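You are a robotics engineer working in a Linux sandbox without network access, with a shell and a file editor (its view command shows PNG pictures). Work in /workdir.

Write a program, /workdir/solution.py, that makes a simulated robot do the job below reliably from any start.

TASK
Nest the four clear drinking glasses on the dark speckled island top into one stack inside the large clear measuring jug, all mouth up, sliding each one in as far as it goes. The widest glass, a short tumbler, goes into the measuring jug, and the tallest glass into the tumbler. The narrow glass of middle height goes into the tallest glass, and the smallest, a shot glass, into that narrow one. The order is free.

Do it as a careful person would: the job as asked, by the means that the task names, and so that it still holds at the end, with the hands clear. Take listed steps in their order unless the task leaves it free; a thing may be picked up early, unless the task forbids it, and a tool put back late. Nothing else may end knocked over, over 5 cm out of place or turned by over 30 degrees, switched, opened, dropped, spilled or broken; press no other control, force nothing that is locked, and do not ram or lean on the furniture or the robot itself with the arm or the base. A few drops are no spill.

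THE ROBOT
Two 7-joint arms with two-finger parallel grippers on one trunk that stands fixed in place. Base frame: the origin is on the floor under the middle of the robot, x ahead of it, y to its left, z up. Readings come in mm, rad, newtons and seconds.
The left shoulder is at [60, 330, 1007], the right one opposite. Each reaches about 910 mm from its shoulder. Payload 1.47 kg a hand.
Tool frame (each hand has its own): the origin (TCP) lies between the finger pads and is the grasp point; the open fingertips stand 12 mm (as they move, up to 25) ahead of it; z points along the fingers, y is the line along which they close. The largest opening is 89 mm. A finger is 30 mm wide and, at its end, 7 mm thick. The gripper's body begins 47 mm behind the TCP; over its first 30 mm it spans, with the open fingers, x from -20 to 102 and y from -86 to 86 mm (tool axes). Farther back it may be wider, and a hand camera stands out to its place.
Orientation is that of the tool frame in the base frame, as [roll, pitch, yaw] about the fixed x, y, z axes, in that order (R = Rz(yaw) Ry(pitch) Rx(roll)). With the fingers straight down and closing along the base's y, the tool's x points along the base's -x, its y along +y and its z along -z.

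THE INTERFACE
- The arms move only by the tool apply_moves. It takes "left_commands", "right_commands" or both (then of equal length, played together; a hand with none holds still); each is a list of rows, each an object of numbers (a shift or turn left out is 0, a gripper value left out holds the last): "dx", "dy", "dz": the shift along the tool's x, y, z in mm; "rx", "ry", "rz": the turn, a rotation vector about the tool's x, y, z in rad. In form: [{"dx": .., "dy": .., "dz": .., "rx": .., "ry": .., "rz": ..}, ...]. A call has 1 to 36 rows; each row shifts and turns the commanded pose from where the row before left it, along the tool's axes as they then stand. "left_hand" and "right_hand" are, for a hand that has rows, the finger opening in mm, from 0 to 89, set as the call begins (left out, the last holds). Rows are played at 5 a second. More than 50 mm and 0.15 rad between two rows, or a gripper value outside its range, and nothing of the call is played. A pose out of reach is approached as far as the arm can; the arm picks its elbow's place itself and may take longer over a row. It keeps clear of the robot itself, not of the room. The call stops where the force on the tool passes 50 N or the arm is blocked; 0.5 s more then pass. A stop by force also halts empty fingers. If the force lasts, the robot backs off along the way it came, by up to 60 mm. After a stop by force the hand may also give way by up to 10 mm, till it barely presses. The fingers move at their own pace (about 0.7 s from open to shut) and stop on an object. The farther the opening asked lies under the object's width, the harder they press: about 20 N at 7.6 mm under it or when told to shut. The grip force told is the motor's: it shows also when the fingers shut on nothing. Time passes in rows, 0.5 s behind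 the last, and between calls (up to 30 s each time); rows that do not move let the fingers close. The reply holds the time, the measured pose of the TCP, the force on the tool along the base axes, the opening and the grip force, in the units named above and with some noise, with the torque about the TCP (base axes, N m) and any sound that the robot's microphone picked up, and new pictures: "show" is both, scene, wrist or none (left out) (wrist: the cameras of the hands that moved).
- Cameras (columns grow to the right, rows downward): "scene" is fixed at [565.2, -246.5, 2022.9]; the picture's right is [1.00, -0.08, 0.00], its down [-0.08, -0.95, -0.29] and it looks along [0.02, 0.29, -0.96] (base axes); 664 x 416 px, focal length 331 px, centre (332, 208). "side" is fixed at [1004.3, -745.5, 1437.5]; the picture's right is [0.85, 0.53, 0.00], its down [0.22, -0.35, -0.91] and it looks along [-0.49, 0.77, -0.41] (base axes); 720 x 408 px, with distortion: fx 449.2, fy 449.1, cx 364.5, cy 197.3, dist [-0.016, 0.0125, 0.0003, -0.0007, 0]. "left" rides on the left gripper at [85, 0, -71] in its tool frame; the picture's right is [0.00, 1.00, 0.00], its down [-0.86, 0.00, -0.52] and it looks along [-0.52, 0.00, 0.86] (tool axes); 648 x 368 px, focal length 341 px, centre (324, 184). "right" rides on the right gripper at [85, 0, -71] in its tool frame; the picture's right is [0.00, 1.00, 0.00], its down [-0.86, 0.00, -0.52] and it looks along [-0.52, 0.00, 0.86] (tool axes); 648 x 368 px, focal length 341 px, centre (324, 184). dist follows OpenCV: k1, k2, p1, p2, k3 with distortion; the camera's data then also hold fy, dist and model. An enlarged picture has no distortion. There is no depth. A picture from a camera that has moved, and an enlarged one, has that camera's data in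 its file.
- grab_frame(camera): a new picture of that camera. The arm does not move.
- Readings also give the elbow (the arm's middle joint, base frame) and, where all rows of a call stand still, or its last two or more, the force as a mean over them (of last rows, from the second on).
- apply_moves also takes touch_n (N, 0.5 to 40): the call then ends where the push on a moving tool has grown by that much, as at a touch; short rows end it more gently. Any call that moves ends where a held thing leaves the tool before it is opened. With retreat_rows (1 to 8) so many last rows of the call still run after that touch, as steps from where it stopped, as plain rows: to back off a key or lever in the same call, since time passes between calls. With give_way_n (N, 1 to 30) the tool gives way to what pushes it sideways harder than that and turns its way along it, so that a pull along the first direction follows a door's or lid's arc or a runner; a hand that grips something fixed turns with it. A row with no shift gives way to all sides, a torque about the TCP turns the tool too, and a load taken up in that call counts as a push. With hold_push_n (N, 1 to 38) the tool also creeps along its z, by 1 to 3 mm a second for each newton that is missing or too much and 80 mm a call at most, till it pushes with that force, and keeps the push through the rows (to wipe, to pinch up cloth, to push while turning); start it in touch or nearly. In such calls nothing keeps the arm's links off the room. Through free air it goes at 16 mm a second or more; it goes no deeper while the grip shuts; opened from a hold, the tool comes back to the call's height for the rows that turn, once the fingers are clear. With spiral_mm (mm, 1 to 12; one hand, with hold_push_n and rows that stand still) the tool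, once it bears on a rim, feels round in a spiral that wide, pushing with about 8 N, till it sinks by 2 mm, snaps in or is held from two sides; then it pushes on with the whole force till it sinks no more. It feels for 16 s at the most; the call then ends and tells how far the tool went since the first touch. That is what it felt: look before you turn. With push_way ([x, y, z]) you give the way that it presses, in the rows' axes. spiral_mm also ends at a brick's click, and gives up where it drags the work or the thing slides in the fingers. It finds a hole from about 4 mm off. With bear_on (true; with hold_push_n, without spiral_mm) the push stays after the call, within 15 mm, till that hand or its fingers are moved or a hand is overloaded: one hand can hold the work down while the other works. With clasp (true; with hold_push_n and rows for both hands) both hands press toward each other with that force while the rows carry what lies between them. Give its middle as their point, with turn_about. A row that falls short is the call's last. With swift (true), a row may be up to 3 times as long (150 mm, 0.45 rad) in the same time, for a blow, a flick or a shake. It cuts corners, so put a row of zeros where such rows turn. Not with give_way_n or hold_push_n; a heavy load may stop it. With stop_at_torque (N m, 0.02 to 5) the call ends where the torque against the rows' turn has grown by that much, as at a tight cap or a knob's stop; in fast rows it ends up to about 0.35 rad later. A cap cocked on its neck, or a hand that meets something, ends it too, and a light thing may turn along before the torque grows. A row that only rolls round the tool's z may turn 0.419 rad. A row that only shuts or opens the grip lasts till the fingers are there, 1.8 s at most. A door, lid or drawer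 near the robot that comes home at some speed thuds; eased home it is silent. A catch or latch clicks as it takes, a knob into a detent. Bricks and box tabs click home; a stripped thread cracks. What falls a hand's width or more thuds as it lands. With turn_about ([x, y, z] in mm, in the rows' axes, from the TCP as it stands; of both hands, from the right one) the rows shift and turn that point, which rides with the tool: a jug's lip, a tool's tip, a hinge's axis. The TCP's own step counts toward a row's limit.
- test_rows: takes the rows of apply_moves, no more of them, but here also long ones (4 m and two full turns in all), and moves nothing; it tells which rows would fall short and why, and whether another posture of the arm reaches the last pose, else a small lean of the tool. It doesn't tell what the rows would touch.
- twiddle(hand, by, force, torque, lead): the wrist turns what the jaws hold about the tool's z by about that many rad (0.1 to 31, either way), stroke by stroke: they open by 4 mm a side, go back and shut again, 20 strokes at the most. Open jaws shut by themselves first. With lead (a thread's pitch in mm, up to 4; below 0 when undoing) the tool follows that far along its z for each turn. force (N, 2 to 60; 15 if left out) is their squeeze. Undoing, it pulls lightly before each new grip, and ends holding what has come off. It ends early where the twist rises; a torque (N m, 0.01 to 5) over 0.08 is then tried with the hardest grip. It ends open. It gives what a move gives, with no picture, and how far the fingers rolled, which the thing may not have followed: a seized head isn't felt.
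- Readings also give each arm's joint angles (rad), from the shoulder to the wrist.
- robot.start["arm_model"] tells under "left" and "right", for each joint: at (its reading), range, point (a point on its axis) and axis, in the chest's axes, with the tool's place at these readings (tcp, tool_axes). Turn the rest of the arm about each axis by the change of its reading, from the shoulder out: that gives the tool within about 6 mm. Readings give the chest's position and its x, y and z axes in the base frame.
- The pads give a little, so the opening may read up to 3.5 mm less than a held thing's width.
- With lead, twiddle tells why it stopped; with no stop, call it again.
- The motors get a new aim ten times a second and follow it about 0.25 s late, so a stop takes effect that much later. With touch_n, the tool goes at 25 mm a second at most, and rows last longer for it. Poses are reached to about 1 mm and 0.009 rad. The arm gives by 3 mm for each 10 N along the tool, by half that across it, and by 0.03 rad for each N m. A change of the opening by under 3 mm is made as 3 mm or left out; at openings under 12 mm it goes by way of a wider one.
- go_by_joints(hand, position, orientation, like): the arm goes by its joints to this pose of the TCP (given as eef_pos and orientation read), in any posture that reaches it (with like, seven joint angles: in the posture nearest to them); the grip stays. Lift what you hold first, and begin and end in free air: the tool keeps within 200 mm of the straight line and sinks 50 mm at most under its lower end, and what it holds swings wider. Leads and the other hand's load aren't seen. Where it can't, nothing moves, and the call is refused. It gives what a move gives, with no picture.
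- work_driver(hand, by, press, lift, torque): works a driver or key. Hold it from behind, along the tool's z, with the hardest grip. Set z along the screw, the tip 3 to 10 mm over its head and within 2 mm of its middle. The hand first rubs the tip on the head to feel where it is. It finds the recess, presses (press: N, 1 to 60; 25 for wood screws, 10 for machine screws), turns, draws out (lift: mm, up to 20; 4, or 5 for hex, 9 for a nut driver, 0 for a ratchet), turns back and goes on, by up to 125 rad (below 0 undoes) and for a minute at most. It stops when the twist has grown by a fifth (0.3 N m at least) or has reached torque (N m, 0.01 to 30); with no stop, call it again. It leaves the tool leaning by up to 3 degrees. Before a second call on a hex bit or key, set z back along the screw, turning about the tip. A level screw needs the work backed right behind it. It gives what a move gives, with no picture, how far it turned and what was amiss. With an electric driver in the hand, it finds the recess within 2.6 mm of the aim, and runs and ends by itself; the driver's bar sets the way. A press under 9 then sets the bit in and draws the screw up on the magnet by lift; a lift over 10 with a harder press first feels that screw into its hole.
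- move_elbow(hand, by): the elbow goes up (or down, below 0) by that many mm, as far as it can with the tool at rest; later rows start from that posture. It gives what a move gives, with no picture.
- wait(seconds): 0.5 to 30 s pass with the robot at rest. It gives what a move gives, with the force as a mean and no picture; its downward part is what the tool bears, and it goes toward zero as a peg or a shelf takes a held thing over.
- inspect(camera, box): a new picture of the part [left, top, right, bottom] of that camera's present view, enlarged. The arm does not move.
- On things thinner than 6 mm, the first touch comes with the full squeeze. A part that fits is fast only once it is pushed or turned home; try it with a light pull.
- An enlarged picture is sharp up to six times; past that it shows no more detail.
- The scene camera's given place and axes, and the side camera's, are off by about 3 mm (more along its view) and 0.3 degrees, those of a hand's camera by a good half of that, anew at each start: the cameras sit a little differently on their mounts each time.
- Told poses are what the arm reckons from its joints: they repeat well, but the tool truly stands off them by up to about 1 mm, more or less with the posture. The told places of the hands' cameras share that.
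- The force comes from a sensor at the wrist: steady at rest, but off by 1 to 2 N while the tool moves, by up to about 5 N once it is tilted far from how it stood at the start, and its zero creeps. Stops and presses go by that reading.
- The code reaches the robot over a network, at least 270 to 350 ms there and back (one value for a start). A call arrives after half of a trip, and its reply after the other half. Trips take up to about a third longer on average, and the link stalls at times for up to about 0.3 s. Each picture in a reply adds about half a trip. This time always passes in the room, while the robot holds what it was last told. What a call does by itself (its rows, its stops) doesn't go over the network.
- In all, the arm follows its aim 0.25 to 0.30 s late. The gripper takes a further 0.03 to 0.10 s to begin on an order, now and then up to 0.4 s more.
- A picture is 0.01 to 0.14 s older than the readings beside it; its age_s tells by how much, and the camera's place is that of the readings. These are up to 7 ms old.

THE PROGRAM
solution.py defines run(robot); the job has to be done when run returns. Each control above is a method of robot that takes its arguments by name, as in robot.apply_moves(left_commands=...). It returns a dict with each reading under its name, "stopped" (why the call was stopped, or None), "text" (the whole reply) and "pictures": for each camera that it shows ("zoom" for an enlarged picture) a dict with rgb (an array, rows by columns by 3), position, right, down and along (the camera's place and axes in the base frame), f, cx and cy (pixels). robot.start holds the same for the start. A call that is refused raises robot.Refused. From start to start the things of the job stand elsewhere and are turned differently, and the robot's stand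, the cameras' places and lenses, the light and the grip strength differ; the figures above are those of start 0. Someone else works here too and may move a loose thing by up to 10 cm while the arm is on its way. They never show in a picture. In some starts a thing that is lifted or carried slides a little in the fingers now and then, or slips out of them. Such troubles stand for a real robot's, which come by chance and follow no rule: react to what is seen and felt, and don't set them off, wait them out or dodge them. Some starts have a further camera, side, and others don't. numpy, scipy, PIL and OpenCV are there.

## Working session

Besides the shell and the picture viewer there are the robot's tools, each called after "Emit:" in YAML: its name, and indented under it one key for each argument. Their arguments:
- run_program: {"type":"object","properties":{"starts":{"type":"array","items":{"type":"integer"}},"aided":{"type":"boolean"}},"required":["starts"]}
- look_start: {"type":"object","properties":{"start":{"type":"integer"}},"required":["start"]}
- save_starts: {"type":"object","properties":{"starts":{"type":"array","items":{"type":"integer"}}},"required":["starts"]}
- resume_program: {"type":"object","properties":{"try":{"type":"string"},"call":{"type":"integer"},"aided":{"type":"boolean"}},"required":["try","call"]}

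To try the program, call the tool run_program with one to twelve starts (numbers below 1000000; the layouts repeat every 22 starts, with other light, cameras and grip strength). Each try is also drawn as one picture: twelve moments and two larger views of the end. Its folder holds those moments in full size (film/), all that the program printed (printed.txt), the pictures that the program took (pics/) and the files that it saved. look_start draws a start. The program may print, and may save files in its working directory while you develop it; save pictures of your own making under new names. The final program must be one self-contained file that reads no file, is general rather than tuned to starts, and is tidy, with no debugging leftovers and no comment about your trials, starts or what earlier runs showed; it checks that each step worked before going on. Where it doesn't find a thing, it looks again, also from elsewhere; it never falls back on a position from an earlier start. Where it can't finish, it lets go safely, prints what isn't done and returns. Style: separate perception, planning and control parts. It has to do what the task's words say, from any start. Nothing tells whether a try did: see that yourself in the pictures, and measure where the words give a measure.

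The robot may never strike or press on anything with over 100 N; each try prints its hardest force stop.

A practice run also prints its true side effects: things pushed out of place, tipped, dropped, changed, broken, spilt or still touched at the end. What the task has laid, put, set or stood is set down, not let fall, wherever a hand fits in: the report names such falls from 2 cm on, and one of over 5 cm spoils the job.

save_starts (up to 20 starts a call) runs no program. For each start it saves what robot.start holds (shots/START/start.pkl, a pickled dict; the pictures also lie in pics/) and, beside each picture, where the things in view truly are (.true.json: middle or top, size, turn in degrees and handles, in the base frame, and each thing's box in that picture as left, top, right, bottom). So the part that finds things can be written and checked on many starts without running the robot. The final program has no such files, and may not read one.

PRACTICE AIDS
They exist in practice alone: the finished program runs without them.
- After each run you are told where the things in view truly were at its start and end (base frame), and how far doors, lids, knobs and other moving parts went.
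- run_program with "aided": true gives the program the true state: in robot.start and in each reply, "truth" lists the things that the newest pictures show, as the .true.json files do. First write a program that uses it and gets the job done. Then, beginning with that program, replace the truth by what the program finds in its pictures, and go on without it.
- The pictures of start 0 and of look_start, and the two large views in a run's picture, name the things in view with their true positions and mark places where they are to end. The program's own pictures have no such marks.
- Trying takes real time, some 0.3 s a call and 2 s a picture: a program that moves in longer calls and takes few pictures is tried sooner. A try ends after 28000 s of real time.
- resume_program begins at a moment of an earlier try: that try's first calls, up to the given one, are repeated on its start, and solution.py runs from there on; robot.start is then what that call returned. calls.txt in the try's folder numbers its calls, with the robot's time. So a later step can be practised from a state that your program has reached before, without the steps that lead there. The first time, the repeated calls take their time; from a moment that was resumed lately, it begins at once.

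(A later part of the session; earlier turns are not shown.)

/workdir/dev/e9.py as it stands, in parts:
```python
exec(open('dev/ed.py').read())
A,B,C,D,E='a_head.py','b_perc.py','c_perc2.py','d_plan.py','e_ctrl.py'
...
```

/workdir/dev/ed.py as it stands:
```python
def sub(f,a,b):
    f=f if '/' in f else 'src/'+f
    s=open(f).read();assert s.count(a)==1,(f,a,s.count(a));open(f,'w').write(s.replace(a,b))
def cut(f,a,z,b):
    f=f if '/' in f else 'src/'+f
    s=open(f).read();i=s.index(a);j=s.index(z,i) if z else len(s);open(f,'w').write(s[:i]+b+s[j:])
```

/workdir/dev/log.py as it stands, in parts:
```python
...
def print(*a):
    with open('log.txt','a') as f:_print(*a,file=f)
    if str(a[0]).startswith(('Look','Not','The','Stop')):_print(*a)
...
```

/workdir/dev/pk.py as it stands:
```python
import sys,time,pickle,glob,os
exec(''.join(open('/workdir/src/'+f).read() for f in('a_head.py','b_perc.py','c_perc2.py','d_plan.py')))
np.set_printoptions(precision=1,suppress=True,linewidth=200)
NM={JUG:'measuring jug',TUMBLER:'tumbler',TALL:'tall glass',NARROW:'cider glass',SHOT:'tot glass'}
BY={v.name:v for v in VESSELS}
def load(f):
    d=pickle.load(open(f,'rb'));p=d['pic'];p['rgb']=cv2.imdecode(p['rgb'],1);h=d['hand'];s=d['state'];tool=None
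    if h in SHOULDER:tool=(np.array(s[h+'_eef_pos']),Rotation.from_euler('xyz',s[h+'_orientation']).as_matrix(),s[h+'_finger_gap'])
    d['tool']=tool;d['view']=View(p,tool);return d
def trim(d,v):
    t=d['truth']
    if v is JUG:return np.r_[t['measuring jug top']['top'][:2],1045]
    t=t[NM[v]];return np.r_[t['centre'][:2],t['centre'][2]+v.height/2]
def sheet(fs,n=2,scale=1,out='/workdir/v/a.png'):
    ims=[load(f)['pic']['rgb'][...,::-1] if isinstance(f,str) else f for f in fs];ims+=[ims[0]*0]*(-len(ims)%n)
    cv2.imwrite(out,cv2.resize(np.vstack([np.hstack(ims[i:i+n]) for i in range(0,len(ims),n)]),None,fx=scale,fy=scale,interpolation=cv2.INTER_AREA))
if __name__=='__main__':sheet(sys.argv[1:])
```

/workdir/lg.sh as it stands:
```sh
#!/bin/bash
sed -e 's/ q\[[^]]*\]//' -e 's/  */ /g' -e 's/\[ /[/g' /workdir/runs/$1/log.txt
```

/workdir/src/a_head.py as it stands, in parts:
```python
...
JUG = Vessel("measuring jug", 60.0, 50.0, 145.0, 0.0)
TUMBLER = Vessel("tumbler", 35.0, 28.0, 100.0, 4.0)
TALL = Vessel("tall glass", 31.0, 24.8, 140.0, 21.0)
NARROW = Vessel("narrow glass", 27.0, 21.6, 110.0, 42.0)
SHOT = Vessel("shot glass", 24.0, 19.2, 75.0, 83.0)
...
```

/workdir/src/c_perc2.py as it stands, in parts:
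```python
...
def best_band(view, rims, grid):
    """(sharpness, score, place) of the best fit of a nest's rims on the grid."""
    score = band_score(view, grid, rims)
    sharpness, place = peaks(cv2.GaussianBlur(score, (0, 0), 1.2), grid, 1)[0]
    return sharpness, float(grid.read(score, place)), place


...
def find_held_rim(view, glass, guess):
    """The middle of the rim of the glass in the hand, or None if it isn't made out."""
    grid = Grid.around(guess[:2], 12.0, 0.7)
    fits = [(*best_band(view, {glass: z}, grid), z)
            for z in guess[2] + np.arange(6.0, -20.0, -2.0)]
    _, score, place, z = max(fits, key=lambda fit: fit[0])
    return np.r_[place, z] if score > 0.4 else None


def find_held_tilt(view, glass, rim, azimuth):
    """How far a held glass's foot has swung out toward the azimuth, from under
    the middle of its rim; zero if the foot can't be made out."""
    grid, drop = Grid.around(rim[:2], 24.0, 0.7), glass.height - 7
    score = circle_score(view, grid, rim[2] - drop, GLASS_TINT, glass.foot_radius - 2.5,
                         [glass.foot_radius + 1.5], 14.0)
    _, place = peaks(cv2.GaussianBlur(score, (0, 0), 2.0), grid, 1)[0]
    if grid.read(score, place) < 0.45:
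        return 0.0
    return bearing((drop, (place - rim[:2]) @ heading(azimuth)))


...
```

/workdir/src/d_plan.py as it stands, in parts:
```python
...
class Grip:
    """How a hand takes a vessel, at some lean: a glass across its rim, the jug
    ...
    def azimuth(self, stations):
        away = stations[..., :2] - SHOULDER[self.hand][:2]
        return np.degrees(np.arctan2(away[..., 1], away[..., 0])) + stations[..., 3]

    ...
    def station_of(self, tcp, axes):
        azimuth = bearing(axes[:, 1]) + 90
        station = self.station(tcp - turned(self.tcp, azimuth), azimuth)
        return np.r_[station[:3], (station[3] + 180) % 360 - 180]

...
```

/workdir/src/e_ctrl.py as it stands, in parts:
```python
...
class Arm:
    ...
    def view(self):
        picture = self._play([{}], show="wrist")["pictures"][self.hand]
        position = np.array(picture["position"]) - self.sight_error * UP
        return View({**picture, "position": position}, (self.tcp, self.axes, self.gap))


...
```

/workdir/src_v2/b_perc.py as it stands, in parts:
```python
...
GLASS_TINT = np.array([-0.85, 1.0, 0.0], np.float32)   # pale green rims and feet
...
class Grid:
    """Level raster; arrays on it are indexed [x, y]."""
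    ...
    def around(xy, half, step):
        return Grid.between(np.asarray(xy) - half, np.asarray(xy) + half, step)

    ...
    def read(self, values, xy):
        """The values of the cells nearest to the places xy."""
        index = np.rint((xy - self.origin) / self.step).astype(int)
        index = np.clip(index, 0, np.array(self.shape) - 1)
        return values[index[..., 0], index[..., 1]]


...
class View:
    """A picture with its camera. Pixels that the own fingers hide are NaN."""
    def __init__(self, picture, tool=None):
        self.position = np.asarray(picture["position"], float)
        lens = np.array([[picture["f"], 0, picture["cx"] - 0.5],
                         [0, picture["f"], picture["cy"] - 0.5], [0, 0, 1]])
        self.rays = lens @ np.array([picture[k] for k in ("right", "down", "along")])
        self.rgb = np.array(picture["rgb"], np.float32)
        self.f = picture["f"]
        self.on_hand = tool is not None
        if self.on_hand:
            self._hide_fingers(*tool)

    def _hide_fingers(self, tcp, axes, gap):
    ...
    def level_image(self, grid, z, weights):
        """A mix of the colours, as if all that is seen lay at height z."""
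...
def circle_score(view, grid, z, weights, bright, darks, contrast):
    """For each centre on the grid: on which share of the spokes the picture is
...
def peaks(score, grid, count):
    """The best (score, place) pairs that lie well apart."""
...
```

Emit:
run_program:
  starts: [44,45,16,53,4,7,12,8,51,41,58,64]
  aided: true

```text
start 44: the program ran to its end; ended at 334 s after 151 calls; force stops 0; side effects: none; picture: runs/018_start44/film.png
truly, at the start (base frame, mm): tumbler middle [513.0, 159.0, 950.0], turned 97.0 degrees; measuring jug top [895.0, 61.0, 904.0], turned 33.0 degrees; tall glass middle [626.0, -320.0, 970.0], turned -148.0 degrees; tumbler top [513.0, 159.0, 908.0], turned 97.0 degrees; cider glass middle [565.0, 404.0, 955.0], turned 106.0 degrees; tall glass top [626.0, -320.0, 908.0], turned -148.0 degrees; tot glass middle [911.0, -86.0, 938.0], turned -109.0 degrees; cider glass top [565.0, 404.0, 908.0], turned 106.0 degrees
truly, at the end (base frame, mm): tumbler middle [909.0, 62.0, 954.0], turned 96.0 degrees; measuring jug top [895.0, 62.0, 904.0], turned 33.0 degrees; tall glass middle [909.0, 62.0, 989.0], turned -121.0 degrees; tumbler top [909.0, 62.0, 912.0], turned 96.0 degrees; cider glass middle [909.0, 62.0, 995.0], turned 90.0 degrees; tall glass top [909.0, 62.0, 927.0], turned -121.0 degrees; tot glass middle [909.0, 62.0, 1019.0], turned -92.0 degrees; cider glass top [909.0, 62.0, 948.0], turned 90.0 degrees
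truly, parts that move: string drawer slides from 0 (shut) to 257 (open) mm: 0 at the start, 0 to 0 on the way, 0 at the end; baking spoon drawer slides from 0 (shut) to 257 (open) mm: 0 at the start, 0 to 0 on the way, 0 at the end

start 45: the program ran to its end; ended at 266 s after 121 calls; force stops 0; side effects: none; picture: runs/018_start45/film.png
truly, at the start (base frame, mm): tumbler middle [580.0, -28.0, 950.0], turned -94.0 degrees; measuring jug top [799.0, 55.0, 904.0], turned 172.0 degrees; tall glass middle [726.0, -231.0, 970.0], turned 132.0 degrees; tumbler top [580.0, -28.0, 908.0], turned -94.0 degrees; cider glass middle [579.0, 393.0, 955.0], turned -29.0 degrees; tall glass top [726.0, -231.0, 908.0], turned 132.0 degrees; tot glass middle [863.0, -167.0, 938.0], turned -149.0 degrees; cider glass top [579.0, 393.0, 908.0], turned -29.0 degrees
truly, at the end (base frame, mm): tumbler middle [804.0, 57.0, 954.0], turned -78.0 degrees; measuring jug top [800.0, 55.0, 904.0], turned 173.0 degrees; tall glass middle [804.0, 56.0, 992.0], turned 147.0 degrees; tumbler top [804.0, 57.0, 912.0], turned -78.0 degrees; cider glass middle [579.0, 393.0, 955.0], turned -29.0 degrees; tall glass top [804.0, 57.0, 929.0], turned 147.0 degrees; tot glass middle [863.0, -167.0, 938.0], turned -149.0 degrees; cider glass top [579.0, 393.0, 908.0], turned -29.0 degrees
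truly, parts that move: string drawer slides from 0 (shut) to 257 (open) mm: 0 at the start, 0 to 0 on the way, 0 at the end; baking spoon drawer slides from 0 (shut) to 257 (open) mm: 0 at the start, 0 to 0 on the way, 0 at the end
Looking again: the tall glass is not where it should be.
Stopping: the tall glass is nowhere seen standing.
Not done: the tall glass is not in the tumbler.
Not done: the narrow glass is not in the tall glass.
Not done: the shot glass is not in the narrow glass.

start 16: the program ran to its end; ended at 278 s after 131 calls; force stops 0; side effects: none; picture: runs/018_start16/film.png
truly, at the start (base frame, mm): tumbler middle [520.0, 180.0, 950.0], turned 125.0 degrees; measuring jug top [719.0, 38.0, 904.0], turned 63.0 degrees; tall glass middle [547.0, -301.0, 970.0], turned -100.0 degrees; tumbler top [520.0, 180.0, 908.0], turned 125.0 degrees; cider glass middle [634.0, 223.0, 955.0], turned -24.0 degrees; tall glass top [547.0, -301.0, 908.0], turned -100.0 degrees; tot glass middle [739.0, -119.0, 938.0], turned -5.0 degrees; cider glass top [634.0, 223.0, 908.0], turned -24.0 degrees
truly, at the end (base frame, mm): tumbler middle [710.0, 41.0, 954.0], turned 120.0 degrees; measuring jug top [719.0, 38.0, 904.0], turned 62.0 degrees; tall glass middle [709.0, 40.0, 989.0], turned -71.0 degrees; tumbler top [710.0, 41.0, 912.0], turned 120.0 degrees; cider glass middle [709.0, 40.0, 997.0], turned -29.0 degrees; tall glass top [710.0, 41.0, 927.0], turned -71.0 degrees; tot glass middle [708.0, 40.0, 1021.0], turned 6.0 degrees; cider glass top [710.0, 41.0, 950.0], turned -29.0 degrees
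truly, parts that move: string drawer slides from 0 (shut) to 257 (open) mm: 0 at the start, 0 to 0 on the way, 0 at the end; baking spoon drawer slides from 0 (shut) to 257 (open) mm: 0 at the start, 0 to 0 on the way, 0 at the end

start 53: the program ran to its end; ended at 365 s after 174 calls; force stops 0; side effects: none; picture: runs/018_start53/film.png
truly, at the start (base frame, mm): tumbler middle [607.0, 164.0, 950.0], turned 170.0 degrees; measuring jug top [735.0, -171.0, 904.0], turned 0.0 degrees; tall glass middle [553.0, -386.0, 970.0], turned -59.0 degrees; tumbler top [607.0, 164.0, 908.0], turned 170.0 degrees; cider glass middle [538.0, 368.0, 955.0], turned -78.0 degrees; tall glass top [553.0, -386.0, 908.0], turned -59.0 degrees; tot glass middle [920.0, -196.0, 938.0], turned 122.0 degrees; cider glass top [538.0, 368.0, 908.0], turned -78.0 degrees
truly, at the end (base frame, mm): tumbler middle [736.0, -155.0, 954.0], turned 143.0 degrees; measuring jug top [733.0, -165.0, 904.0], turned 5.0 degrees; tall glass middle [736.0, -155.0, 989.0], turned -39.0 degrees; tumbler top [736.0, -155.0, 912.0], turned 143.0 degrees; cider glass middle [736.0, -155.0, 997.0], turned -115.0 degrees; tall glass top [736.0, -155.0, 927.0], turned -39.0 degrees; tot glass middle [737.0, -155.0, 1020.0], turned 135.0 degrees; cider glass top [736.0, -155.0, 950.0], turned -115.0 degrees
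truly, parts that move: battery drawer slides from 0 (shut) to 257 (open) mm: 0 at the start, 0 to 0 on the way, 0 at the end; napkin drawer slides from 0 (shut) to 257 (open) mm: 0 at the start, 0 to 0 on the way, 0 at the end

start 4: the program ran to its end; ended at 322 s after 150 calls; force stops 0; side effects: cider glass tipped; picture: runs/018_start4/film.png
truly, at the start (base frame, mm): tumbler middle [528.0, 75.0, 950.0], turned -174.0 degrees; measuring jug top [862.0, -37.0, 904.0], turned 137.0 degrees; tall glass middle [513.0, -231.0, 970.0], turned -46.0 degrees; tumbler top [528.0, 75.0, 908.0], turned -174.0 degrees; cider glass middle [503.0, 483.0, 955.0], turned 78.0 degrees; tall glass top [513.0, -231.0, 908.0], turned -46.0 degrees; tot glass middle [736.0, -173.0, 938.0], turned 72.0 degrees; cider glass top [503.0, 483.0, 908.0], turned 78.0 degrees
truly, at the end (base frame, mm): tumbler middle [872.0, -29.0, 954.0], turned 164.0 degrees; tall glass middle [872.0, -31.0, 991.0], turned -46.0 degrees; tumbler top [872.0, -29.0, 912.0], turned 164.0 degrees; cider glass middle [-374.0, 308.0, 24.0], turned -123.0 degrees; tall glass top [872.0, -29.0, 929.0], turned -46.0 degrees; tot glass middle [736.0, -173.0, 938.0], turned 72.0 degrees
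truly, parts that move: string drawer slides from 0 (shut) to 257 (open) mm: 0 at the start, 0 to 0 on the way, 0 at the end; baking spoon drawer slides from 0 (shut) to 257 (open) mm: 0 at the start, 0 to 0 on the way, 0 at the end; pepper mill top turns from 0 (shut) to 360 (open) degrees: -0 at the start, -0 to -0 on the way, -0 at the end
Looking again: the left hand can't bring the narrow glass to its place.
Stopping: the narrow glass is nowhere seen standing.
Not done: the narrow glass is not in the tall glass.
Not done: the shot glass is not in the narrow glass.

start 7: the program ran to its end; ended at 534 s after 255 calls; force stops 0; side effects: none; picture: runs/018_start7/film.png
truly, at the start (base frame, mm): tumbler middle [526.0, 297.0, 950.0], turned 151.0 degrees; measuring jug top [753.0, 3.0, 904.0], turned -43.0 degrees; tall glass middle [512.0, -42.0, 970.0], turned 160.0 degrees; tumbler top [526.0, 297.0, 908.0], turned 151.0 degrees; cider glass middle [690.0, 478.0, 955.0], turned -96.0 degrees; tall glass top [512.0, -42.0, 908.0], turned 160.0 degrees; tot glass middle [947.0, -196.0, 938.0], turned 66.0 degrees; cider glass top [690.0, 478.0, 908.0], turned -96.0 degrees
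truly, at the end (base frame, mm): tumbler middle [753.0, 9.0, 954.0], turned 130.0 degrees; measuring jug top [757.0, 9.0, 904.0], turned -56.0 degrees; tall glass middle [753.0, 9.0, 989.0], turned 177.0 degrees; cider glass middle [752.0, 9.0, 996.0], turned -114.0 degrees; tall glass top [753.0, 9.0, 927.0], turned 177.0 degrees; tot glass middle [752.0, 9.0, 1020.0], turned 102.0 degrees; cider glass top [753.0, 9.0, 949.0], turned -114.0 degrees
truly, parts that move: string drawer slides from 0 (shut) to 257 (open) mm: 0 at the start, 0 to 0 on the way, 0 at the end; baking spoon drawer slides from 0 (shut) to 257 (open) mm: 0 at the start, 0 to 0 on the way, 0 at the end; napkin drawer slides from 0 (shut) to 257 (open) mm: 0 at the start, 0 to 0 on the way, 0 at the end
Looking again: stopped in row 9 (left hand): the held thing left the tool; the commanded pose is now the measured one.
Looking again: stopped in row 6 (left hand): the held thing left the tool; the commanded pose is now the measured one.

start 12: the program ran to its end; ended at 269 s after 124 calls; force stops 0; side effects: none; picture: runs/018_start12/film.png
truly, at the start (base frame, mm): tumbler middle [535.0, -10.0, 950.0], turned 76.0 degrees; measuring jug top [770.0, 61.0, 904.0], turned 178.0 degrees; tall glass middle [524.0, -332.0, 970.0], turned -119.0 degrees; tumbler top [535.0, -10.0, 908.0], turned 76.0 degrees; cider glass middle [586.0, 487.0, 955.0], turned -180.0 degrees; tall glass top [524.0, -332.0, 908.0], turned -119.0 degrees; tot glass middle [855.0, -145.0, 938.0], turned -157.0 degrees; cider glass top [586.0, 487.0, 908.0], turned -180.0 degrees
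truly, at the end (base frame, mm): tumbler middle [772.0, 64.0, 954.0], turned 88.0 degrees; measuring jug top [770.0, 61.0, 904.0], turned 178.0 degrees; tall glass middle [772.0, 64.0, 990.0], turned -84.0 degrees; tumbler top [772.0, 64.0, 912.0], turned 88.0 degrees; cider glass middle [772.0, 64.0, 997.0], turned 137.0 degrees; tall glass top [772.0, 64.0, 927.0], turned -84.0 degrees; tot glass middle [772.0, 64.0, 1021.0], turned -151.0 degrees; cider glass top [772.0, 64.0, 950.0], turned 137.0 degrees
truly, parts that move: string drawer slides from 0 (shut) to 257 (open) mm: 0 at the start, 0 to 0 on the way, 0 at the end; napkin drawer slides from 0 (shut) to 257 (open) mm: 0 at the start, 0 to 0 on the way, 0 at the end

start 8: the program ran to its end; ended at 294 s after 137 calls; force stops 0; side effects: none; picture: runs/018_start8/film.png
truly, at the start (base frame, mm): tumbler middle [685.0, 92.0, 950.0], turned 150.0 degrees; measuring jug top [848.0, -14.0, 904.0], turned -117.0 degrees; tall glass middle [542.0, -40.0, 970.0], turned -84.0 degrees; tumbler top [685.0, 92.0, 908.0], turned 150.0 degrees; cider glass middle [598.0, 545.0, 955.0], turned 29.0 degrees; tall glass top [542.0, -40.0, 908.0], turned -84.0 degrees; tot glass middle [747.0, -184.0, 938.0], turned 174.0 degrees; cider glass top [598.0, 545.0, 908.0], turned 29.0 degrees
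truly, at the end (base frame, mm): tumbler middle [859.0, -14.0, 954.0], turned 137.0 degrees; measuring jug top [851.0, -15.0, 904.0], turned -114.0 degrees; tall glass middle [859.0, -14.0, 989.0], turned -87.0 degrees; tumbler top [859.0, -14.0, 912.0], turned 137.0 degrees; cider glass middle [860.0, -14.0, 994.0], turned -15.0 degrees; tall glass top [859.0, -14.0, 927.0], turned -87.0 degrees; tot glass middle [860.0, -14.0, 1018.0], turned 166.0 degrees; cider glass top [859.0, -14.0, 947.0], turned -15.0 degrees
truly, parts that move: string drawer slides from 0 (shut) to 257 (open) mm: 0 at the start, 0 to 0 on the way, 0 at the end; napkin drawer slides from 0 (shut) to 257 (open) mm: 0 at the start, 0 to 0 on the way, 0 at the end

start 51: the program ran to its end; ended at 407 s after 187 calls; force stops 0; side effects: none; picture: runs/018_start51/film.png
truly, at the start (base frame, mm): tumbler middle [526.0, 297.0, 950.0], turned 151.0 degrees; measuring jug top [753.0, 3.0, 904.0], turned -43.0 degrees; tall glass middle [512.0, -42.0, 970.0], turned 160.0 degrees; tumbler top [526.0, 297.0, 908.0], turned 151.0 degrees; cider glass middle [690.0, 478.0, 955.0], turned -95.0 degrees; tall glass top [512.0, -42.0, 908.0], turned 160.0 degrees; tot glass middle [947.0, -196.0, 938.0], turned 66.0 degrees; cider glass top [690.0, 478.0, 908.0], turned -95.0 degrees
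truly, at the end (base frame, mm): tumbler middle [748.0, -2.0, 954.0], turned 123.0 degrees; measuring jug top [750.0, -3.0, 904.0], turned -45.0 degrees; tall glass middle [748.0, -2.0, 989.0], turned 174.0 degrees; tumbler top [748.0, -2.0, 912.0], turned 123.0 degrees; cider glass middle [748.0, -2.0, 995.0], turned -118.0 degrees; tall glass top [748.0, -2.0, 927.0], turned 174.0 degrees; tot glass middle [748.0, -2.0, 1019.0], turned 100.0 degrees; cider glass top [748.0, -2.0, 948.0], turned -118.0 degrees
truly, parts that move: string drawer slides from 0 (shut) to 257 (open) mm: 0 at the start, 0 to 0 on the way, 0 at the end

start 41: the program ran to its end; ended at 325 s after 163 calls; force stops 0; side effects: none; picture: runs/018_start41/film.png
truly, at the start (base frame, mm): tumbler middle [513.0, -7.0, 950.0], turned 115.0 degrees; measuring jug top [723.0, -45.0, 904.0], turned 15.0 degrees; tall glass middle [548.0, -329.0, 970.0], turned 133.0 degrees; tumbler top [513.0, -7.0, 908.0], turned 115.0 degrees; cider glass middle [606.0, 459.0, 955.0], turned -27.0 degrees; tall glass top [548.0, -329.0, 908.0], turned 133.0 degrees; tot glass middle [905.0, -129.0, 938.0], turned -113.0 degrees; cider glass top [606.0, 459.0, 908.0], turned -27.0 degrees
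truly, at the end (base frame, mm): tumbler middle [723.0, -42.0, 954.0], turned 102.0 degrees; measuring jug top [723.0, -45.0, 904.0], turned 16.0 degrees; tall glass middle [723.0, -42.0, 989.0], turned 157.0 degrees; tumbler top [723.0, -42.0, 912.0], turned 102.0 degrees; cider glass middle [723.0, -42.0, 996.0], turned -64.0 degrees; tall glass top [723.0, -42.0, 927.0], turned 157.0 degrees; tot glass middle [723.0, -43.0, 1020.0], turned -135.0 degrees; cider glass top [723.0, -42.0, 949.0], turned -64.0 degrees
truly, parts that move: string drawer slides from 0 (shut) to 257 (open) mm: 0 at the start, 0 to 0 on the way, 0 at the end; baking spoon drawer slides from 0 (shut) to 257 (open) mm: 0 at the start, 0 to 0 on the way, 0 at the end; napkin drawer slides from 0 (shut) to 257 (open) mm: 0 at the start, 0 to 0 on the way, 0 at the end
Looking again: stopped in row 6 (left hand): the held thing left the tool; the commanded pose is now the measured one.

start 58: the program ran to its end; ended at 327 s after 163 calls; force stops 0; side effects: none; picture: runs/018_start58/film.png
truly, at the start (base frame, mm): tumbler middle [578.0, -292.0, 950.0], turned -174.0 degrees; measuring jug top [550.0, -491.0, 904.0], turned 117.0 degrees; tall glass middle [221.0, -675.0, 970.0], turned 3.0 degrees; tumbler top [578.0, -292.0, 908.0], turned -174.0 degrees; cider glass middle [791.0, -123.0, 955.0], turned 168.0 degrees; tall glass top [221.0, -675.0, 908.0], turned 3.0 degrees; tot glass middle [438.0, -613.0, 938.0], turned 113.0 degrees; cider glass top [791.0, -123.0, 908.0], turned 168.0 degrees
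truly, at the end (base frame, mm): tumbler middle [555.0, -496.0, 954.0], turned 163.0 degrees; measuring jug top [550.0, -491.0, 904.0], turned 117.0 degrees; tall glass middle [555.0, -496.0, 989.0], turned 41.0 degrees; tumbler top [555.0, -496.0, 912.0], turned 163.0 degrees; cider glass middle [555.0, -496.0, 996.0], turned 151.0 degrees; tall glass top [555.0, -496.0, 927.0], turned 41.0 degrees; tot glass middle [556.0, -495.0, 1020.0], turned 152.0 degrees; cider glass top [555.0, -496.0, 949.0], turned 151.0 degrees; measuring jug middle [543.0, -478.0, 972.0], turned 117.0 degrees
truly, parts that move: string drawer slides from 0 (shut) to 257 (open) mm: 0 at the start, 0 to 0 on the way, 0 at the end; napkin drawer slides from 0 (shut) to 257 (open) mm: 0 at the start, 0 to 0 on the way, 0 at the end
Looking again: the tumbler is not in the hand.

start 64: the program ran to its end; ended at 402 s after 182 calls; force stops 0; side effects: none; picture: runs/018_start64/film.png
truly, at the start (base frame, mm): tumbler middle [520.0, 93.0, 950.0], turned -102.0 degrees; measuring jug top [713.0, -131.0, 904.0], turned 26.0 degrees; tall glass middle [562.0, -38.0, 970.0], turned -120.0 degrees; tumbler top [520.0, 93.0, 908.0], turned -102.0 degrees; cider glass middle [603.0, 220.0, 955.0], turned 108.0 degrees; tall glass top [562.0, -38.0, 908.0], turned -120.0 degrees; tot glass middle [885.0, -187.0, 938.0], turned -157.0 degrees; cider glass top [603.0, 220.0, 908.0], turned 108.0 degrees
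truly, at the end (base frame, mm): tumbler middle [724.0, -144.0, 954.0], turned -141.0 degrees; measuring jug top [712.0, -131.0, 904.0], turned 25.0 degrees; tall glass middle [724.0, -143.0, 989.0], turned -134.0 degrees; tumbler top [724.0, -144.0, 912.0], turned -141.0 degrees; cider glass middle [725.0, -143.0, 997.0], turned 80.0 degrees; tall glass top [724.0, -144.0, 927.0], turned -134.0 degrees; tot glass middle [725.0, -143.0, 1021.0], turned -173.0 degrees; cider glass top [724.0, -144.0, 950.0], turned 80.0 degrees
truly, parts that move: string drawer slides from 0 (shut) to 257 (open) mm: 0 at the start, 0 to 0 on the way, 0 at the end
Looking again: the tall glass does not go in.
```

```bash
cd /workdir; f(){ ./lg.sh $1 | grep -B$2 -A$3 -m1 "^Looking" | sed -e 's/ F\[[^]]*\]//' | cut -c1-200; echo; }; f 018_start45 16 1; ./lg.sh 018_start4/ >/dev/null 2>&1; sed -i 's#runs/$1\*/log#runs/$1/log#' lg.sh; f 018_start4 18 12; f 018_start58 7 2; f 018_start64 26 1
```

```text
 59 t133.6 lift/view r [721.7 -231. 1040.3] gap 61.5/28 HELD [-1.3 -0.7 -0.7] tilt 0
 held [1.3 1.3 -2. ] tilt -0.4
 60 t136.9 lift/go r [718.8 -230.8 1072.7] gap 61.5/28 HELD [-1.3 0.2 -0.1] tilt 0
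 61 t138.9 lift/view r [718.5 -231.2 1073.1] gap 61.5/28 HELD [-1.1 -0.5 -0.5] tilt 0
 held [1.3 1.3 0. ] tilt -0.4
 62 t143.0 travel/go r [751.3 26.3 1201.5] gap 61.5/28 HELD [-1.5 -0.2 -0.9] tilt 0
 63 t144.1 aim/view r [751.5 26.4 1201.2] gap 61.5/28 HELD [-1.7 -0.2 -0.6] tilt 0
 held [0. 0. 0.] tilt 0.0
 locate tumbler moved 4.3 err [0.9 2.7]
 64 t146.0 aim/go r [784. 47. 1194.9] gap 61.2/27 HELD [-1.1 -0.1 -1.3] tilt 1
 65 t151.0 nest/feel r [800.4 55.5 1101.6] gap 61.2/27 HELD [-1.7 -0.3 -2. ] tilt 0
 66 t156.5 nest/feel r [800. 54.5 1062.7] gap 61.2/27 HELD [-1.3 -0.5 -1.1] tilt 1 STOP touch
 67 t158.0 let_go/set_gap r [800. 54.5 1062.8] gap 71.6/0 [tall glass now [804 56 992 1 0]]
 68 t159.6 co/check_placed r [799.9 55. 1099.6] gap 71.6/0
 69 t161.6 co/check_placed r [768.9 38.2 1144. ] gap 71.6/0
 70 t162.7 check_placed/view r [768.9 38.3 1144.2] gap 71.6/0
Looking again: the tall glass is not where it should be.
 71 t164.1 recover/withdraw r [769.4 38.4 1150.2] gap 71.6/0

 81 t173.0 take/set_gap l [320.1 548.9 1260.1] gap 77.0/0
 82 t176.4 swing/go l [480. 446. 1151.9] gap 77.0/0
 83 t178.3 travel/raise_elbow l [479.3 446.2 1152.7] gap 77.0/0
 84 t180.0 travel/go l [480.2 446.4 1115.1] gap 77.0/0
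 85 t183.3 travel/feel l [478.9 447.5 1059.1] gap 77.0/0
 86 t184.3 take/view l [479. 447.5 1059.3] gap 77.0/0
 locate narrow glass moved 1.3 err [-1.4 -0.2]
 87 t187.6 take/feel l [494.8 470.4 1012.5] gap 77.0/0
 88 t189.2 take/set_gap l [494.7 470.5 1012.5] gap 53.6/28 HELD [1.1 -0.1 -0.6] tilt 0
 89 t190.3 lift/view l [494.7 470.5 1012.5] gap 53.6/28 HELD [1.1 -0.1 -0.6] tilt 0
 held [-0.8 -0.1 2. ] tilt 0.1
 90 t192.5 lift/go l [491.5 468.9 1040. ] gap 53.6/28 HELD [0.9 -0.5 -0.1] tilt 0
 91 t193.5 lift/view l [491.9 468.4 1039.7] gap 53.6/28 HELD [1.1 0.1 -0.8] tilt 0
 held [-0.8 -0.1 0. ] tilt 0.2
 92 t200.7 travel/go l [813.6 -3.4 1189. ] gap 52.9/26 HELD [0.7 0.3 -1.1] tilt 1
 93 t201.7 aim/view l [813.6 -3.2 1189.2] gap 52.9/26 HELD [0.7 0.1 -1.3] tilt 1
 held [-4.3 2.7 2. ] tilt 14.5
 locate tall glass moved 5.6 err [-2.2 1.3]
Looking again: the left hand can't bring the narrow glass to its place.
 94 t203.8 travel/go l [813.2 -3.6 1191.8] gap 52.9/26 HELD [-9.3 -0.8 0.9] tilt 14
 95 t205.5 travel/raise_elbow l [813.2 -3.3 1193. ] gap 52.9/26 HELD [-9.1 -1.1 0.7] tilt 14
 96 t211.9 travel/go l [494.1 481.1 1043.8] gap 52.5/25 HELD [-9.7 -0.7 0.9] tilt 13
 97 t213.3 travel/feel l [494.3 480.5 1030.6] gap 52.5/25 HELD [-8.8 -0.4 1.1] tilt 13
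 98 t216.1 lower/feel l [494.6 480.2 1018.1] gap 52.5/25 HELD [-9. 0. 1.6] tilt 13 STOP touch
 99 t217.5 let_go/set_gap l [494.7 480.3 1018.2] gap 62.9/0 [narrow glass now [79 407 176 159 0]] SOUND heard: thud, thud
100 t219.4 recover/withdraw l [493.7 479.4 1155.7] gap 62.9/0 [narrow glass now [-372 312 25 88 0]] SOUND heard: thud
101 t220.4 recover/withdraw l [494.9 480.9 1155.4] gap 62.9/0 [narrow glass now [-376 306 24 88 0]]
102 t223.2 survey/park l [320.5 548.8 1260.2] gap 62.9/0 [narrow glass now [-374 308 24 88 0]]
103 t223.2 survey/overview s
104 t223.2 survey/overview s
105 t223.2 survey/overview s

 24 t 48.7 swing/go r [500.5 -295.2 1152.7] gap 88.9/0
 25 t 51.1 travel/go r [571.2 -292.4 1102.5] gap 88.9/0
 26 t 55.0 travel/feel r [573.6 -290.5 1051.2] gap 88.9/0
 27 t 56.1 take/view r [573.6 -290.6 1051.2] gap 88.9/0
 locate tumbler moved 1.1 err [2.2 2. ]
 28 t 59.2 take/feel r [578.3 -290.9 1003.4] gap 88.9/0 [tumbler now [582 -204 950 0 0]]
 29 t 61.3 take/set_gap r [578.3 -290.4 1002.7] gap 0.0/20 HELD [15.3 103.4 6.4] tilt 14 [tumbler now [587 -186 956 14 0]]
Looking again: the tumbler is not in the hand.
 30 t 62.9 let_go/set_gap r [578.4 -290.4 1002.9] gap 4.0/0 [tumbler now [583 -199 950 0 0]]
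 31 t 65.0 recover/withdraw r [578.4 -290.7 1151.4] gap 4.0/0

 61 t130.8 lift/go r [555.2 -39.4 1075. ] gap 60.5/27 HELD [-1.2 -1.9 0.3] tilt 1
 62 t131.9 lift/view r [555.1 -39.3 1074.7] gap 60.5/27 HELD [-1.2 -2.1 0.6] tilt 1
 held [-0.8 0.6 0. ] tilt -0.7
 63 t135.5 travel/go r [666.6 -147. 1202.3] gap 60.5/27 HELD [-1.6 -2.6 -0. ] tilt 1
 64 t136.6 aim/view r [666.3 -146.9 1202.8] gap 60.5/26 HELD [-1. -1.8 0.5] tilt 1
 held [-0.8 0.6 -12. ] tilt -2.4
 locate tumbler moved 0.6 err [-0.6 1.5]
 65 t138.7 aim/go r [707.2 -136.7 1208.3] gap 60.5/27 HELD [-1. -2. -0.] tilt 1
 66 t143.6 nest/feel r [718.7 -132.8 1114.2] gap 60.5/27 HELD [-0.5 -2.1 0.1] tilt 1
 67 t149.7 nest/feel r [719.9 -132.8 1062.8] gap 60.5/26 HELD [-1.6 -1.8 0.5] tilt 1 [tumbler now [722 -136 954 0 0]]
 68 t152.8 travel/go r [719.3 -132.5 1200.9] gap 60.5/27 HELD [-1.1 -2.2 0.4] tilt 1
 69 t154.4 travel/go r [666.3 -148.4 1202.8] gap 60.5/26 HELD [-1.2 -2.3 0.5] tilt 1
 70 t155.6 aim/view r [666.6 -148.2 1202.6] gap 60.5/27 HELD [-1.2 -1.5 0.7] tilt 1
 held [-0.8 0.6 -12. ] tilt -1.9
 locate tumbler moved 2.7 err [-0.5 1.8]
 71 t157.7 aim/go r [705.8 -140.3 1208.4] gap 60.5/27 HELD [-1.4 -1.3 -0.1] tilt 1
 72 t162.6 nest/feel r [719.8 -135.7 1114.5] gap 60.5/26 HELD [-0.6 -2.1 0.8] tilt 1
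 73 t168.9 nest/feel r [720.1 -136. 1062.5] gap 60.5/27 HELD [-0.8 -1.8 0.8] tilt 1 [tumbler now [723 -139 954 0 0]]
 74 t172.2 travel/go r [720.5 -135.5 1201.9] gap 60.5/27 HELD [-1.3 -2.2 0.4] tilt 1
 75 t173.9 travel/go r [665.3 -151. 1202.7] gap 60.5/27 HELD [-1. -1.7 0.6] tilt 1
 76 t175.0 aim/view r [665.8 -150.8 1202. ] gap 60.5/26 HELD [-1.5 -1.8 0.3] tilt 1
 held [-1.5 0.6 -14. ] tilt -2.3
 locate tumbler moved 3.5 err [-0.7 1.4]
 77 t177.0 aim/go r [708.4 -142.6 1211.9] gap 60.5/27 HELD [-1.2 -2.1 0.4] tilt 1
 78 t181.8 nest/feel r [720.7 -139.1 1115.4] gap 60.5/27 HELD [-1.3 -1.5 -0.1] tilt 1
 79 t188.0 nest/feel r [721.2 -139.2 1065.1] gap 60.5/27 HELD [-0.8 -1.5 0.2] tilt 1
Looking again: the tall glass does not go in.
 80 t191.2 travel/go r [720.7 -138.3 1202.2] gap 60.5/26 HELD [-1.6 -2.3 0.1] tilt 1
```

```bash
cd /workdir && python dev/pk.py runs/018_start45/p063* runs/018_start45/p070* runs/018_start4/p093* runs/018_start64/p064*
```

```text
(no output)
```

View /workdir/v/a.png

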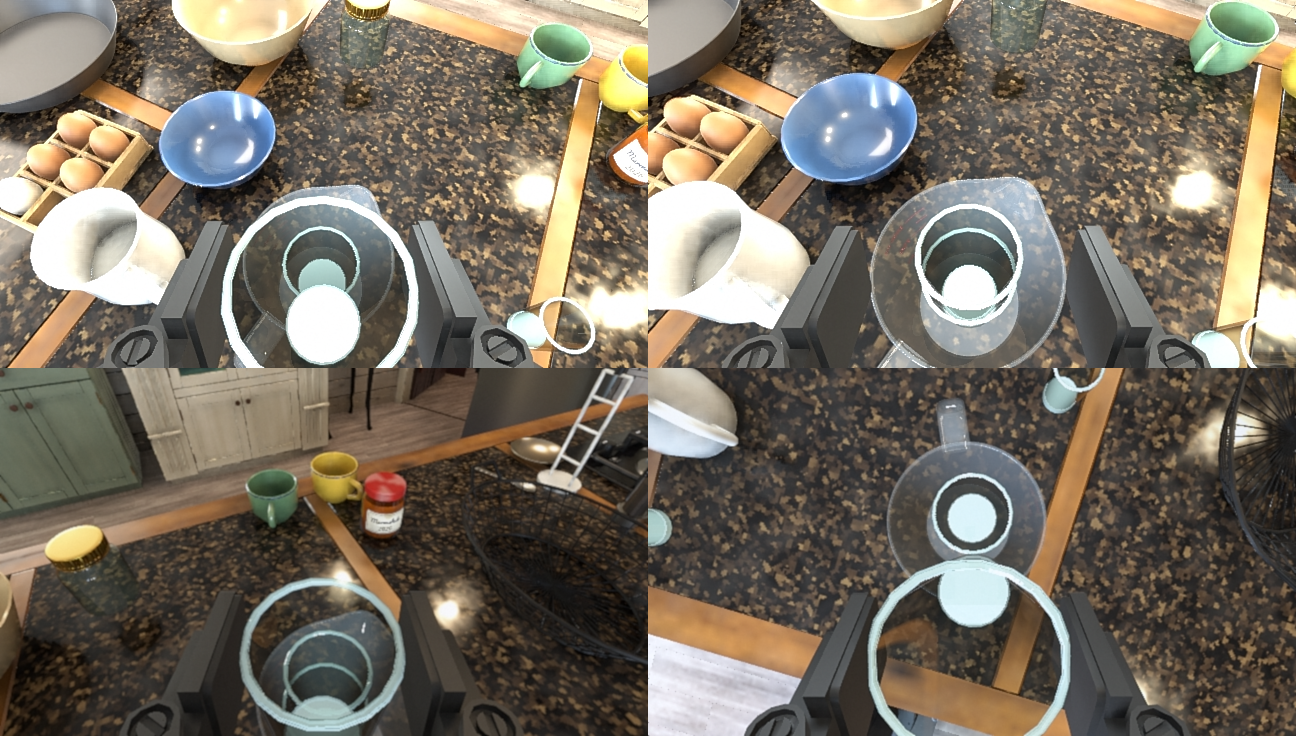

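```bash
cd /workdir && ./lg.sh 018_start64 | sed -n '/^ 5[4-9] /,/^ 61 /p' | cut -c1-150; cat > dev/t11.py <<'E'
exec(open('/workdir/dev/pk.py').read().split("if __name__")[0])
for f in ('runs/018_start64/p062*','runs/018_start64/p064*','runs/018_start45/p061*','runs/018_start45/p063*'):
    d=load(glob.glob(f)[0]);r=trim(d,TALL);grid=Grid.around(r[:2],12,.7)
    print(f,[(z,round(best_band(d['view'],{TALL:r[2]+z},grid)[0],2)) for z in range(6,-20,-2)])
d=load(glob.glob('runs/018_start45/p070*')[0]);r=trim(d,TALL)
for z in (1056,1061,1066):print(best_band(d['view'],{TALL:z},Grid.around(r[:2],16,.7)),r)
print(d['pic']['rgb'][198:216,320].tolist())
E
python dev/t11.py
```

```text
 54 t117.3 swing/go r [503. -70.1 1151.9] gap 84.9/0 F[-0.4 -0.8 -0.2]
 55 t118.8 travel/go r [547. -44.4 1105.9] gap 84.9/0 F[-0.4 -0.8 0.3]
 56 t120.3 travel/feel r [545.5 -45.2 1095. ] gap 84.9/0 F[-0.5 -1.1 -0.1]
 57 t121.5 take/view r [545.4 -45.1 1094.9] gap 84.9/0 F[-0.4 -1.1 -0.1]
 locate tall glass moved 0.8 err [-1.1 1.4]
 58 t124.9 take/feel r [558.7 -38. 1041.3] gap 84.9/0 F[-0.1 -0.8 0.1]
 59 t127.1 take/set_gap r [558.9 -38.3 1041.3] gap 60.5/27 F[-0.2 -1.1 -0.1] HELD [-0.5 -1.3 -0. ] tilt 0
 60 t128.3 lift/view r [558.9 -38.3 1041.3] gap 60.5/27 F[-0.1 -1.2 -0.2] HELD [-0.5 -1.3 -0. ] tilt 0
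 held [-0.8 1.3 2. ] tilt -0.4
 61 t130.8 lift/go r [555.2 -39.4 1075. ] gap 60.5/27 F[-0.5 -0.7 -2.1] HELD [-1.2 -1.9 0.3] tilt 1
runs/018_start64/p062* [(6, 0.34), (4, 0.39), (2, 0.38), (0, 0.35), (-2, 0.31), (-4, 0.31), (-6, 0.31), (-8, 0.33), (-10, 0.34), (-12, 0.34), (-14, 0.34), (-16, 0.34), (-18, 0.33)]
runs/018_start64/p064* [(6, 0.34), (4, 0.37), (2, 0.36), (0, 0.33), (-2, 0.31), (-4, 0.33), (-6, 0.36), (-8, 0.38), (-10, 0.39), (-12, 0.37), (-14, 0.35), (-16, 0.32), (-18, 0.32)]
runs/018_start45/p061* [(6, 0.41), (4, 0.45), (2, 0.5), (0, 0.53), (-2, 0.52), (-4, 0.5), (-6, 0.47), (-8, 0.47), (-10, 0.46), (-12, 0.45), (-14, 0.45), (-16, 0.45), (-18, 0.46)]
runs/018_start45/p063* [(6, 0.22), (4, 0.24), (2, 0.26), (0, 0.27), (-2, 0.26), (-4, 0.22), (-6, 0.2), (-8, 0.21), (-10, 0.22), (-12, 0.24), (-14, 0.25), (-16, 0.24), (-18, 0.24)]
(0.37373507022857666, 0.4293060898780823, array([792.2,  51.2])) [ 804.   56. 1062.]
(0.36089086532592773, 0.39101484417915344, array([804.1,  58.2])) [ 804.   56. 1062.]
(0.3669930696487427, 0.4228162467479706, array([802.7,  56.8])) [ 804.   56. 1062.]
[[184, 187, 188], [177, 181, 183], [175, 181, 184], [177, 184, 189], [167, 175, 181], [169, 176, 181], [255, 255, 255], [255, 255, 255], [255, 255, 255], [253, 255, 255], [255, 255, 255], [145, 157, 159], [132, 145, 148], [140, 153, 155], [138, 152, 154], [128, 143, 148], [121, 137, 143], [120, 136, 143]]
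```

```bash
cd /workdir && python - <<'E'
exec(open('dev/ed.py').read())
sub('b_perc.py','''        self.f = picture["f"]
''','''        self.rgb[..., 1] += 3 * np.maximum(self.rgb[..., 1] - 245, 0)   # clipped green
        self.f = picture["f"]
''')
E
cat > dev/t11.py <<'E'
exec(open('/workdir/dev/pk.py').read().split("if __name__")[0])
GU={TUMBLER:TALL,TALL:NARROW,NARROW:SHOT}
def v0(view,g,guess):return find_held_rim(view,g,guess)
def mk(prior,mode):
    def f(view,glass,guess):
        grid=Grid.around(guess[:2],12.0,0.7);fits=[]
        for dz in np.arange(6.,-20,-2):
            z=guess[2]+dz;r=glass.ring_radius
            s=circle_score(view,grid,z-1,GLASS_TINT,r-0.3,[r-3.0],20.)
            if mode==1:s=(s+circle_score(view,grid,z-1,GLASS_TINT,r+0.3,[r+3.0],20.))/2
            if mode==2:s=(s+circle_score(view,grid,z-1,GLASS_TINT,r+0.7,[r-5.0],20.))/2
            sc,p=peaks(cv2.GaussianBlur(s,(0,0),0.6),grid,1)[0]
            fits.append((sc-prior*abs(dz),sc,np.r_[p,z]))
        _,sc,rim=max(fits,key=lambda f:f[0]);f.sc=sc
        return rim if sc>0.4 else None
    return f
V=dict(old=v0,in0=mk(0,0),both=mk(0,1),in2=mk(0,2))
res={k:[] for k in V};names=[]
for f in sorted(glob.glob('runs/01[5-8]*/p*_aim.pkl')+glob.glob('runs/01[78]*/p*_lift.pkl')):
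    d=load(f);h,n,lean,side=d['grip'];g=BY[n]
    if g is JUG or g in GU and GU[g].name in d['nested'] or NM[g] not in d['fresh'] or d['tool'][2]<30:continue
    grip=Grip(h,g,lean);st=grip.station_of(*d['tool'][:2]);names.append(f)
    for k,fn in V.items():
        r=fn(d['view'],g,st[:3]);res[k].append(np.full(3,np.nan) if r is None else r-trim(d,g))
for k,e in res.items():
    e=np.array(e);print(k,len(e),'none',np.isnan(e[:,2]).sum(),'z pct',np.nanpercentile(e[:,2],[0,1,5,50,95,99,100]),'xy',np.nanpercentile(np.linalg.norm(e[:,:2],axis=1),[50,95,100]),[names[i][5:] for i in np.where(~(abs(e[:,2])<7))[0]][:5])
E
time python dev/t11.py
```

```text
old 349 none 0 z pct [-16.   -8.   -3.7   0.1   4.1   6.    6.6] xy [1.9 3.6 8.7] ['015_start15/p063_aim.pkl', '018_start64/p060_lift.pkl', '018_start64/p064_aim.pkl', '018_start64/p070_aim.pkl', '018_start64/p076_aim.pkl']
in0 349 none 4 z pct [-10.6  -7.8  -4.1  -0.1   4.1   5.6   6.6] xy [1.9 3.6 8.7] ['015_start7/p136_aim.pkl', '015_start7/p143_aim.pkl', '015_start7/p226_aim.pkl', '016_start5/p094_aim.pkl', '017_start49/p098_aim.pkl']
both 349 none 3 z pct [-12.6  -5.   -3.7   0.    4.1   5.2   6.6] xy [1.9 3.5 8. ] ['015_start7/p136_aim.pkl', '015_start7/p143_aim.pkl', '015_start7/p226_aim.pkl', '018_start64/p070_aim.pkl', '018_start64/p076_aim.pkl']
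in2 349 none 5 z pct [-17.5 -12.3  -5.3  -1.4   3.    4.4   5.3] xy [1.9 3.9 8.7] ['015_start7/p136_aim.pkl', '015_start7/p143_aim.pkl', '015_start7/p226_aim.pkl', '016_start5/p094_aim.pkl', '017_start45/p056_lift.pkl']
real	0m39.898s
user	0m39.429s
sys	0m0.108s
```

```bash
cd /workdir && cat > dev/t12.py <<'E'
exec(open('/workdir/dev/pk.py').read().split("if __name__")[0])
ims=[]
for f,g in (('018_start64/p070',TALL),('015_start7/p136',None),('015_start15/p063',None),('018_start4/p093',None)):
    d=load(glob.glob('runs/'+f+'*')[0]);g=BY[d['grip'][1]];r=trim(d,g);v=d['view'];print(f,d['grip'],d['truth'][NM[g]]['tilt'])
    grid=Grid.around(r[:2],45,.3);im=v.level_image(grid,r[2]+1,GLASS_TINT)
    o=np.repeat(np.clip(np.nan_to_num(im)*2.5+80,0,255)[...,None],3,2).astype('u1');o[np.isnan(im)]=(120,0,0);o=o[::-1,::-1].copy()
    cv2.circle(o,(150,150),int(g.ring_radius/.3),(0,0,255));ims.append(o)
sheet(ims,4)
E
python dev/t12.py
```

```text
018_start64/p070 ('right', 'tall glass', np.float64(28.0), 0) 1
015_start7/p136 ('left', 'narrow glass', np.float64(10.0), 0) 1
015_start15/p063 ('right', 'tumbler', np.float64(52.0), 0) 0
018_start4/p093 ('left', 'narrow glass', np.float64(76.0), 0) 1
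```

View /workdir/v/a.png

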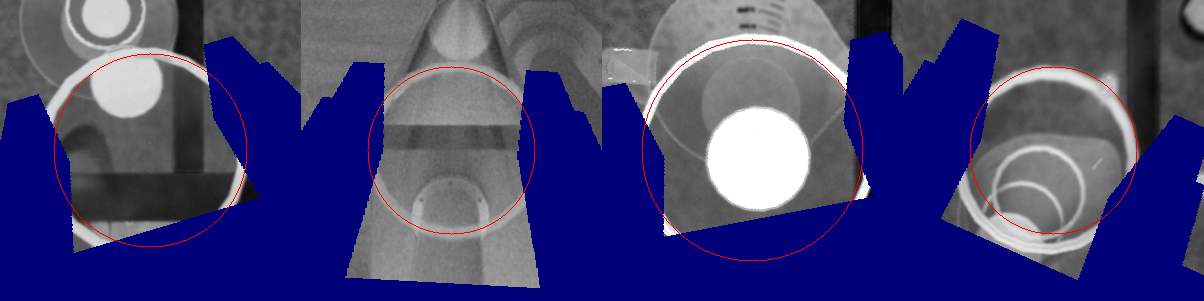

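```bash
cd /workdir && python - <<'E'
exec(open('dev/ed.py').read())
sub('b_perc.py','''        if self.on_hand:
''','''        if self.on_hand:
            self.whole = View(picture)
''')
sub('c_perc2.py','best_band(view, {glass: z}, grid)','best_band(view.whole, {glass: z}, grid)')
cut('c_perc2.py','''    score = circle_score(view, grid, rim[2] - drop''','''    _, place = peaks(cv2.GaussianBlur(score, (0, 0), 2.0)''','''    score = np.minimum(*(circle_score(view, grid, rim[2] - drop, GLASS_TINT, within,
                                      [glass.foot_radius + 1.5], 14.0)
                         for within in (glass.foot_radius - 2.5, glass.foot_radius - 8)))
''')
E
cat > dev/t11.py <<'E'
exec(open('/workdir/dev/pk.py').read().split("if __name__")[0])
GU={TUMBLER:TALL,TALL:NARROW,NARROW:SHOT}
e=[];names=[]
for f in sorted(glob.glob('runs/01[5-9]*/p*_aim.pkl')+glob.glob('runs/01[789]*/p*_lift.pkl')):
    d=load(f);h,n,lean,side=d['grip'];g=BY[n]
    if g is JUG or g in GU and GU[g].name in d['nested'] or NM[g] not in d['fresh'] or d['tool'][2]<30:continue
    grip=Grip(h,g,lean);st=grip.station_of(*d['tool'][:2]);names.append(f)
    r=find_held_rim(d['view'],g,st[:3]);e.append(np.full(3,np.nan) if r is None else r-trim(d,g))
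    if r is not None:
        t=find_held_tilt(d['view'],g,r,grip.azimuth(st));tt=d['truth'][NM[g]]['tilt']
        if abs(abs(t)-tt)>2 or tt>3:print(f[5:],n,lean,round(t,1),tt,r-st[:3])
e=np.array(e);print(len(e),'none',np.isnan(e[:,2]).sum(),'z pct',np.nanpercentile(e[:,2],[0,1,5,50,95,99,100]),'xy',np.nanpercentile(np.linalg.norm(e[:,:2],axis=1),[50,95,100]),[names[i][5:] for i in np.where(~(abs(e[:,2])<7))[0]][:5])
E
time python dev/t11.py
```

```text
017_start41/p120_aim.pkl narrow glass 49.0 4.3 4 [-0.8 -0.1 -4. ]
018_start4/p068_aim.pkl tall glass 63.48270985306636 -3.7 4 [ 0.6 -1.5 -2. ]
349 none 0 z pct [-4.9 -4.5 -2.5  0.6  4.4  6.   6.6] xy [2.  3.6 7.3] []
real	0m14.405s
user	0m14.260s
sys	0m0.248s
```

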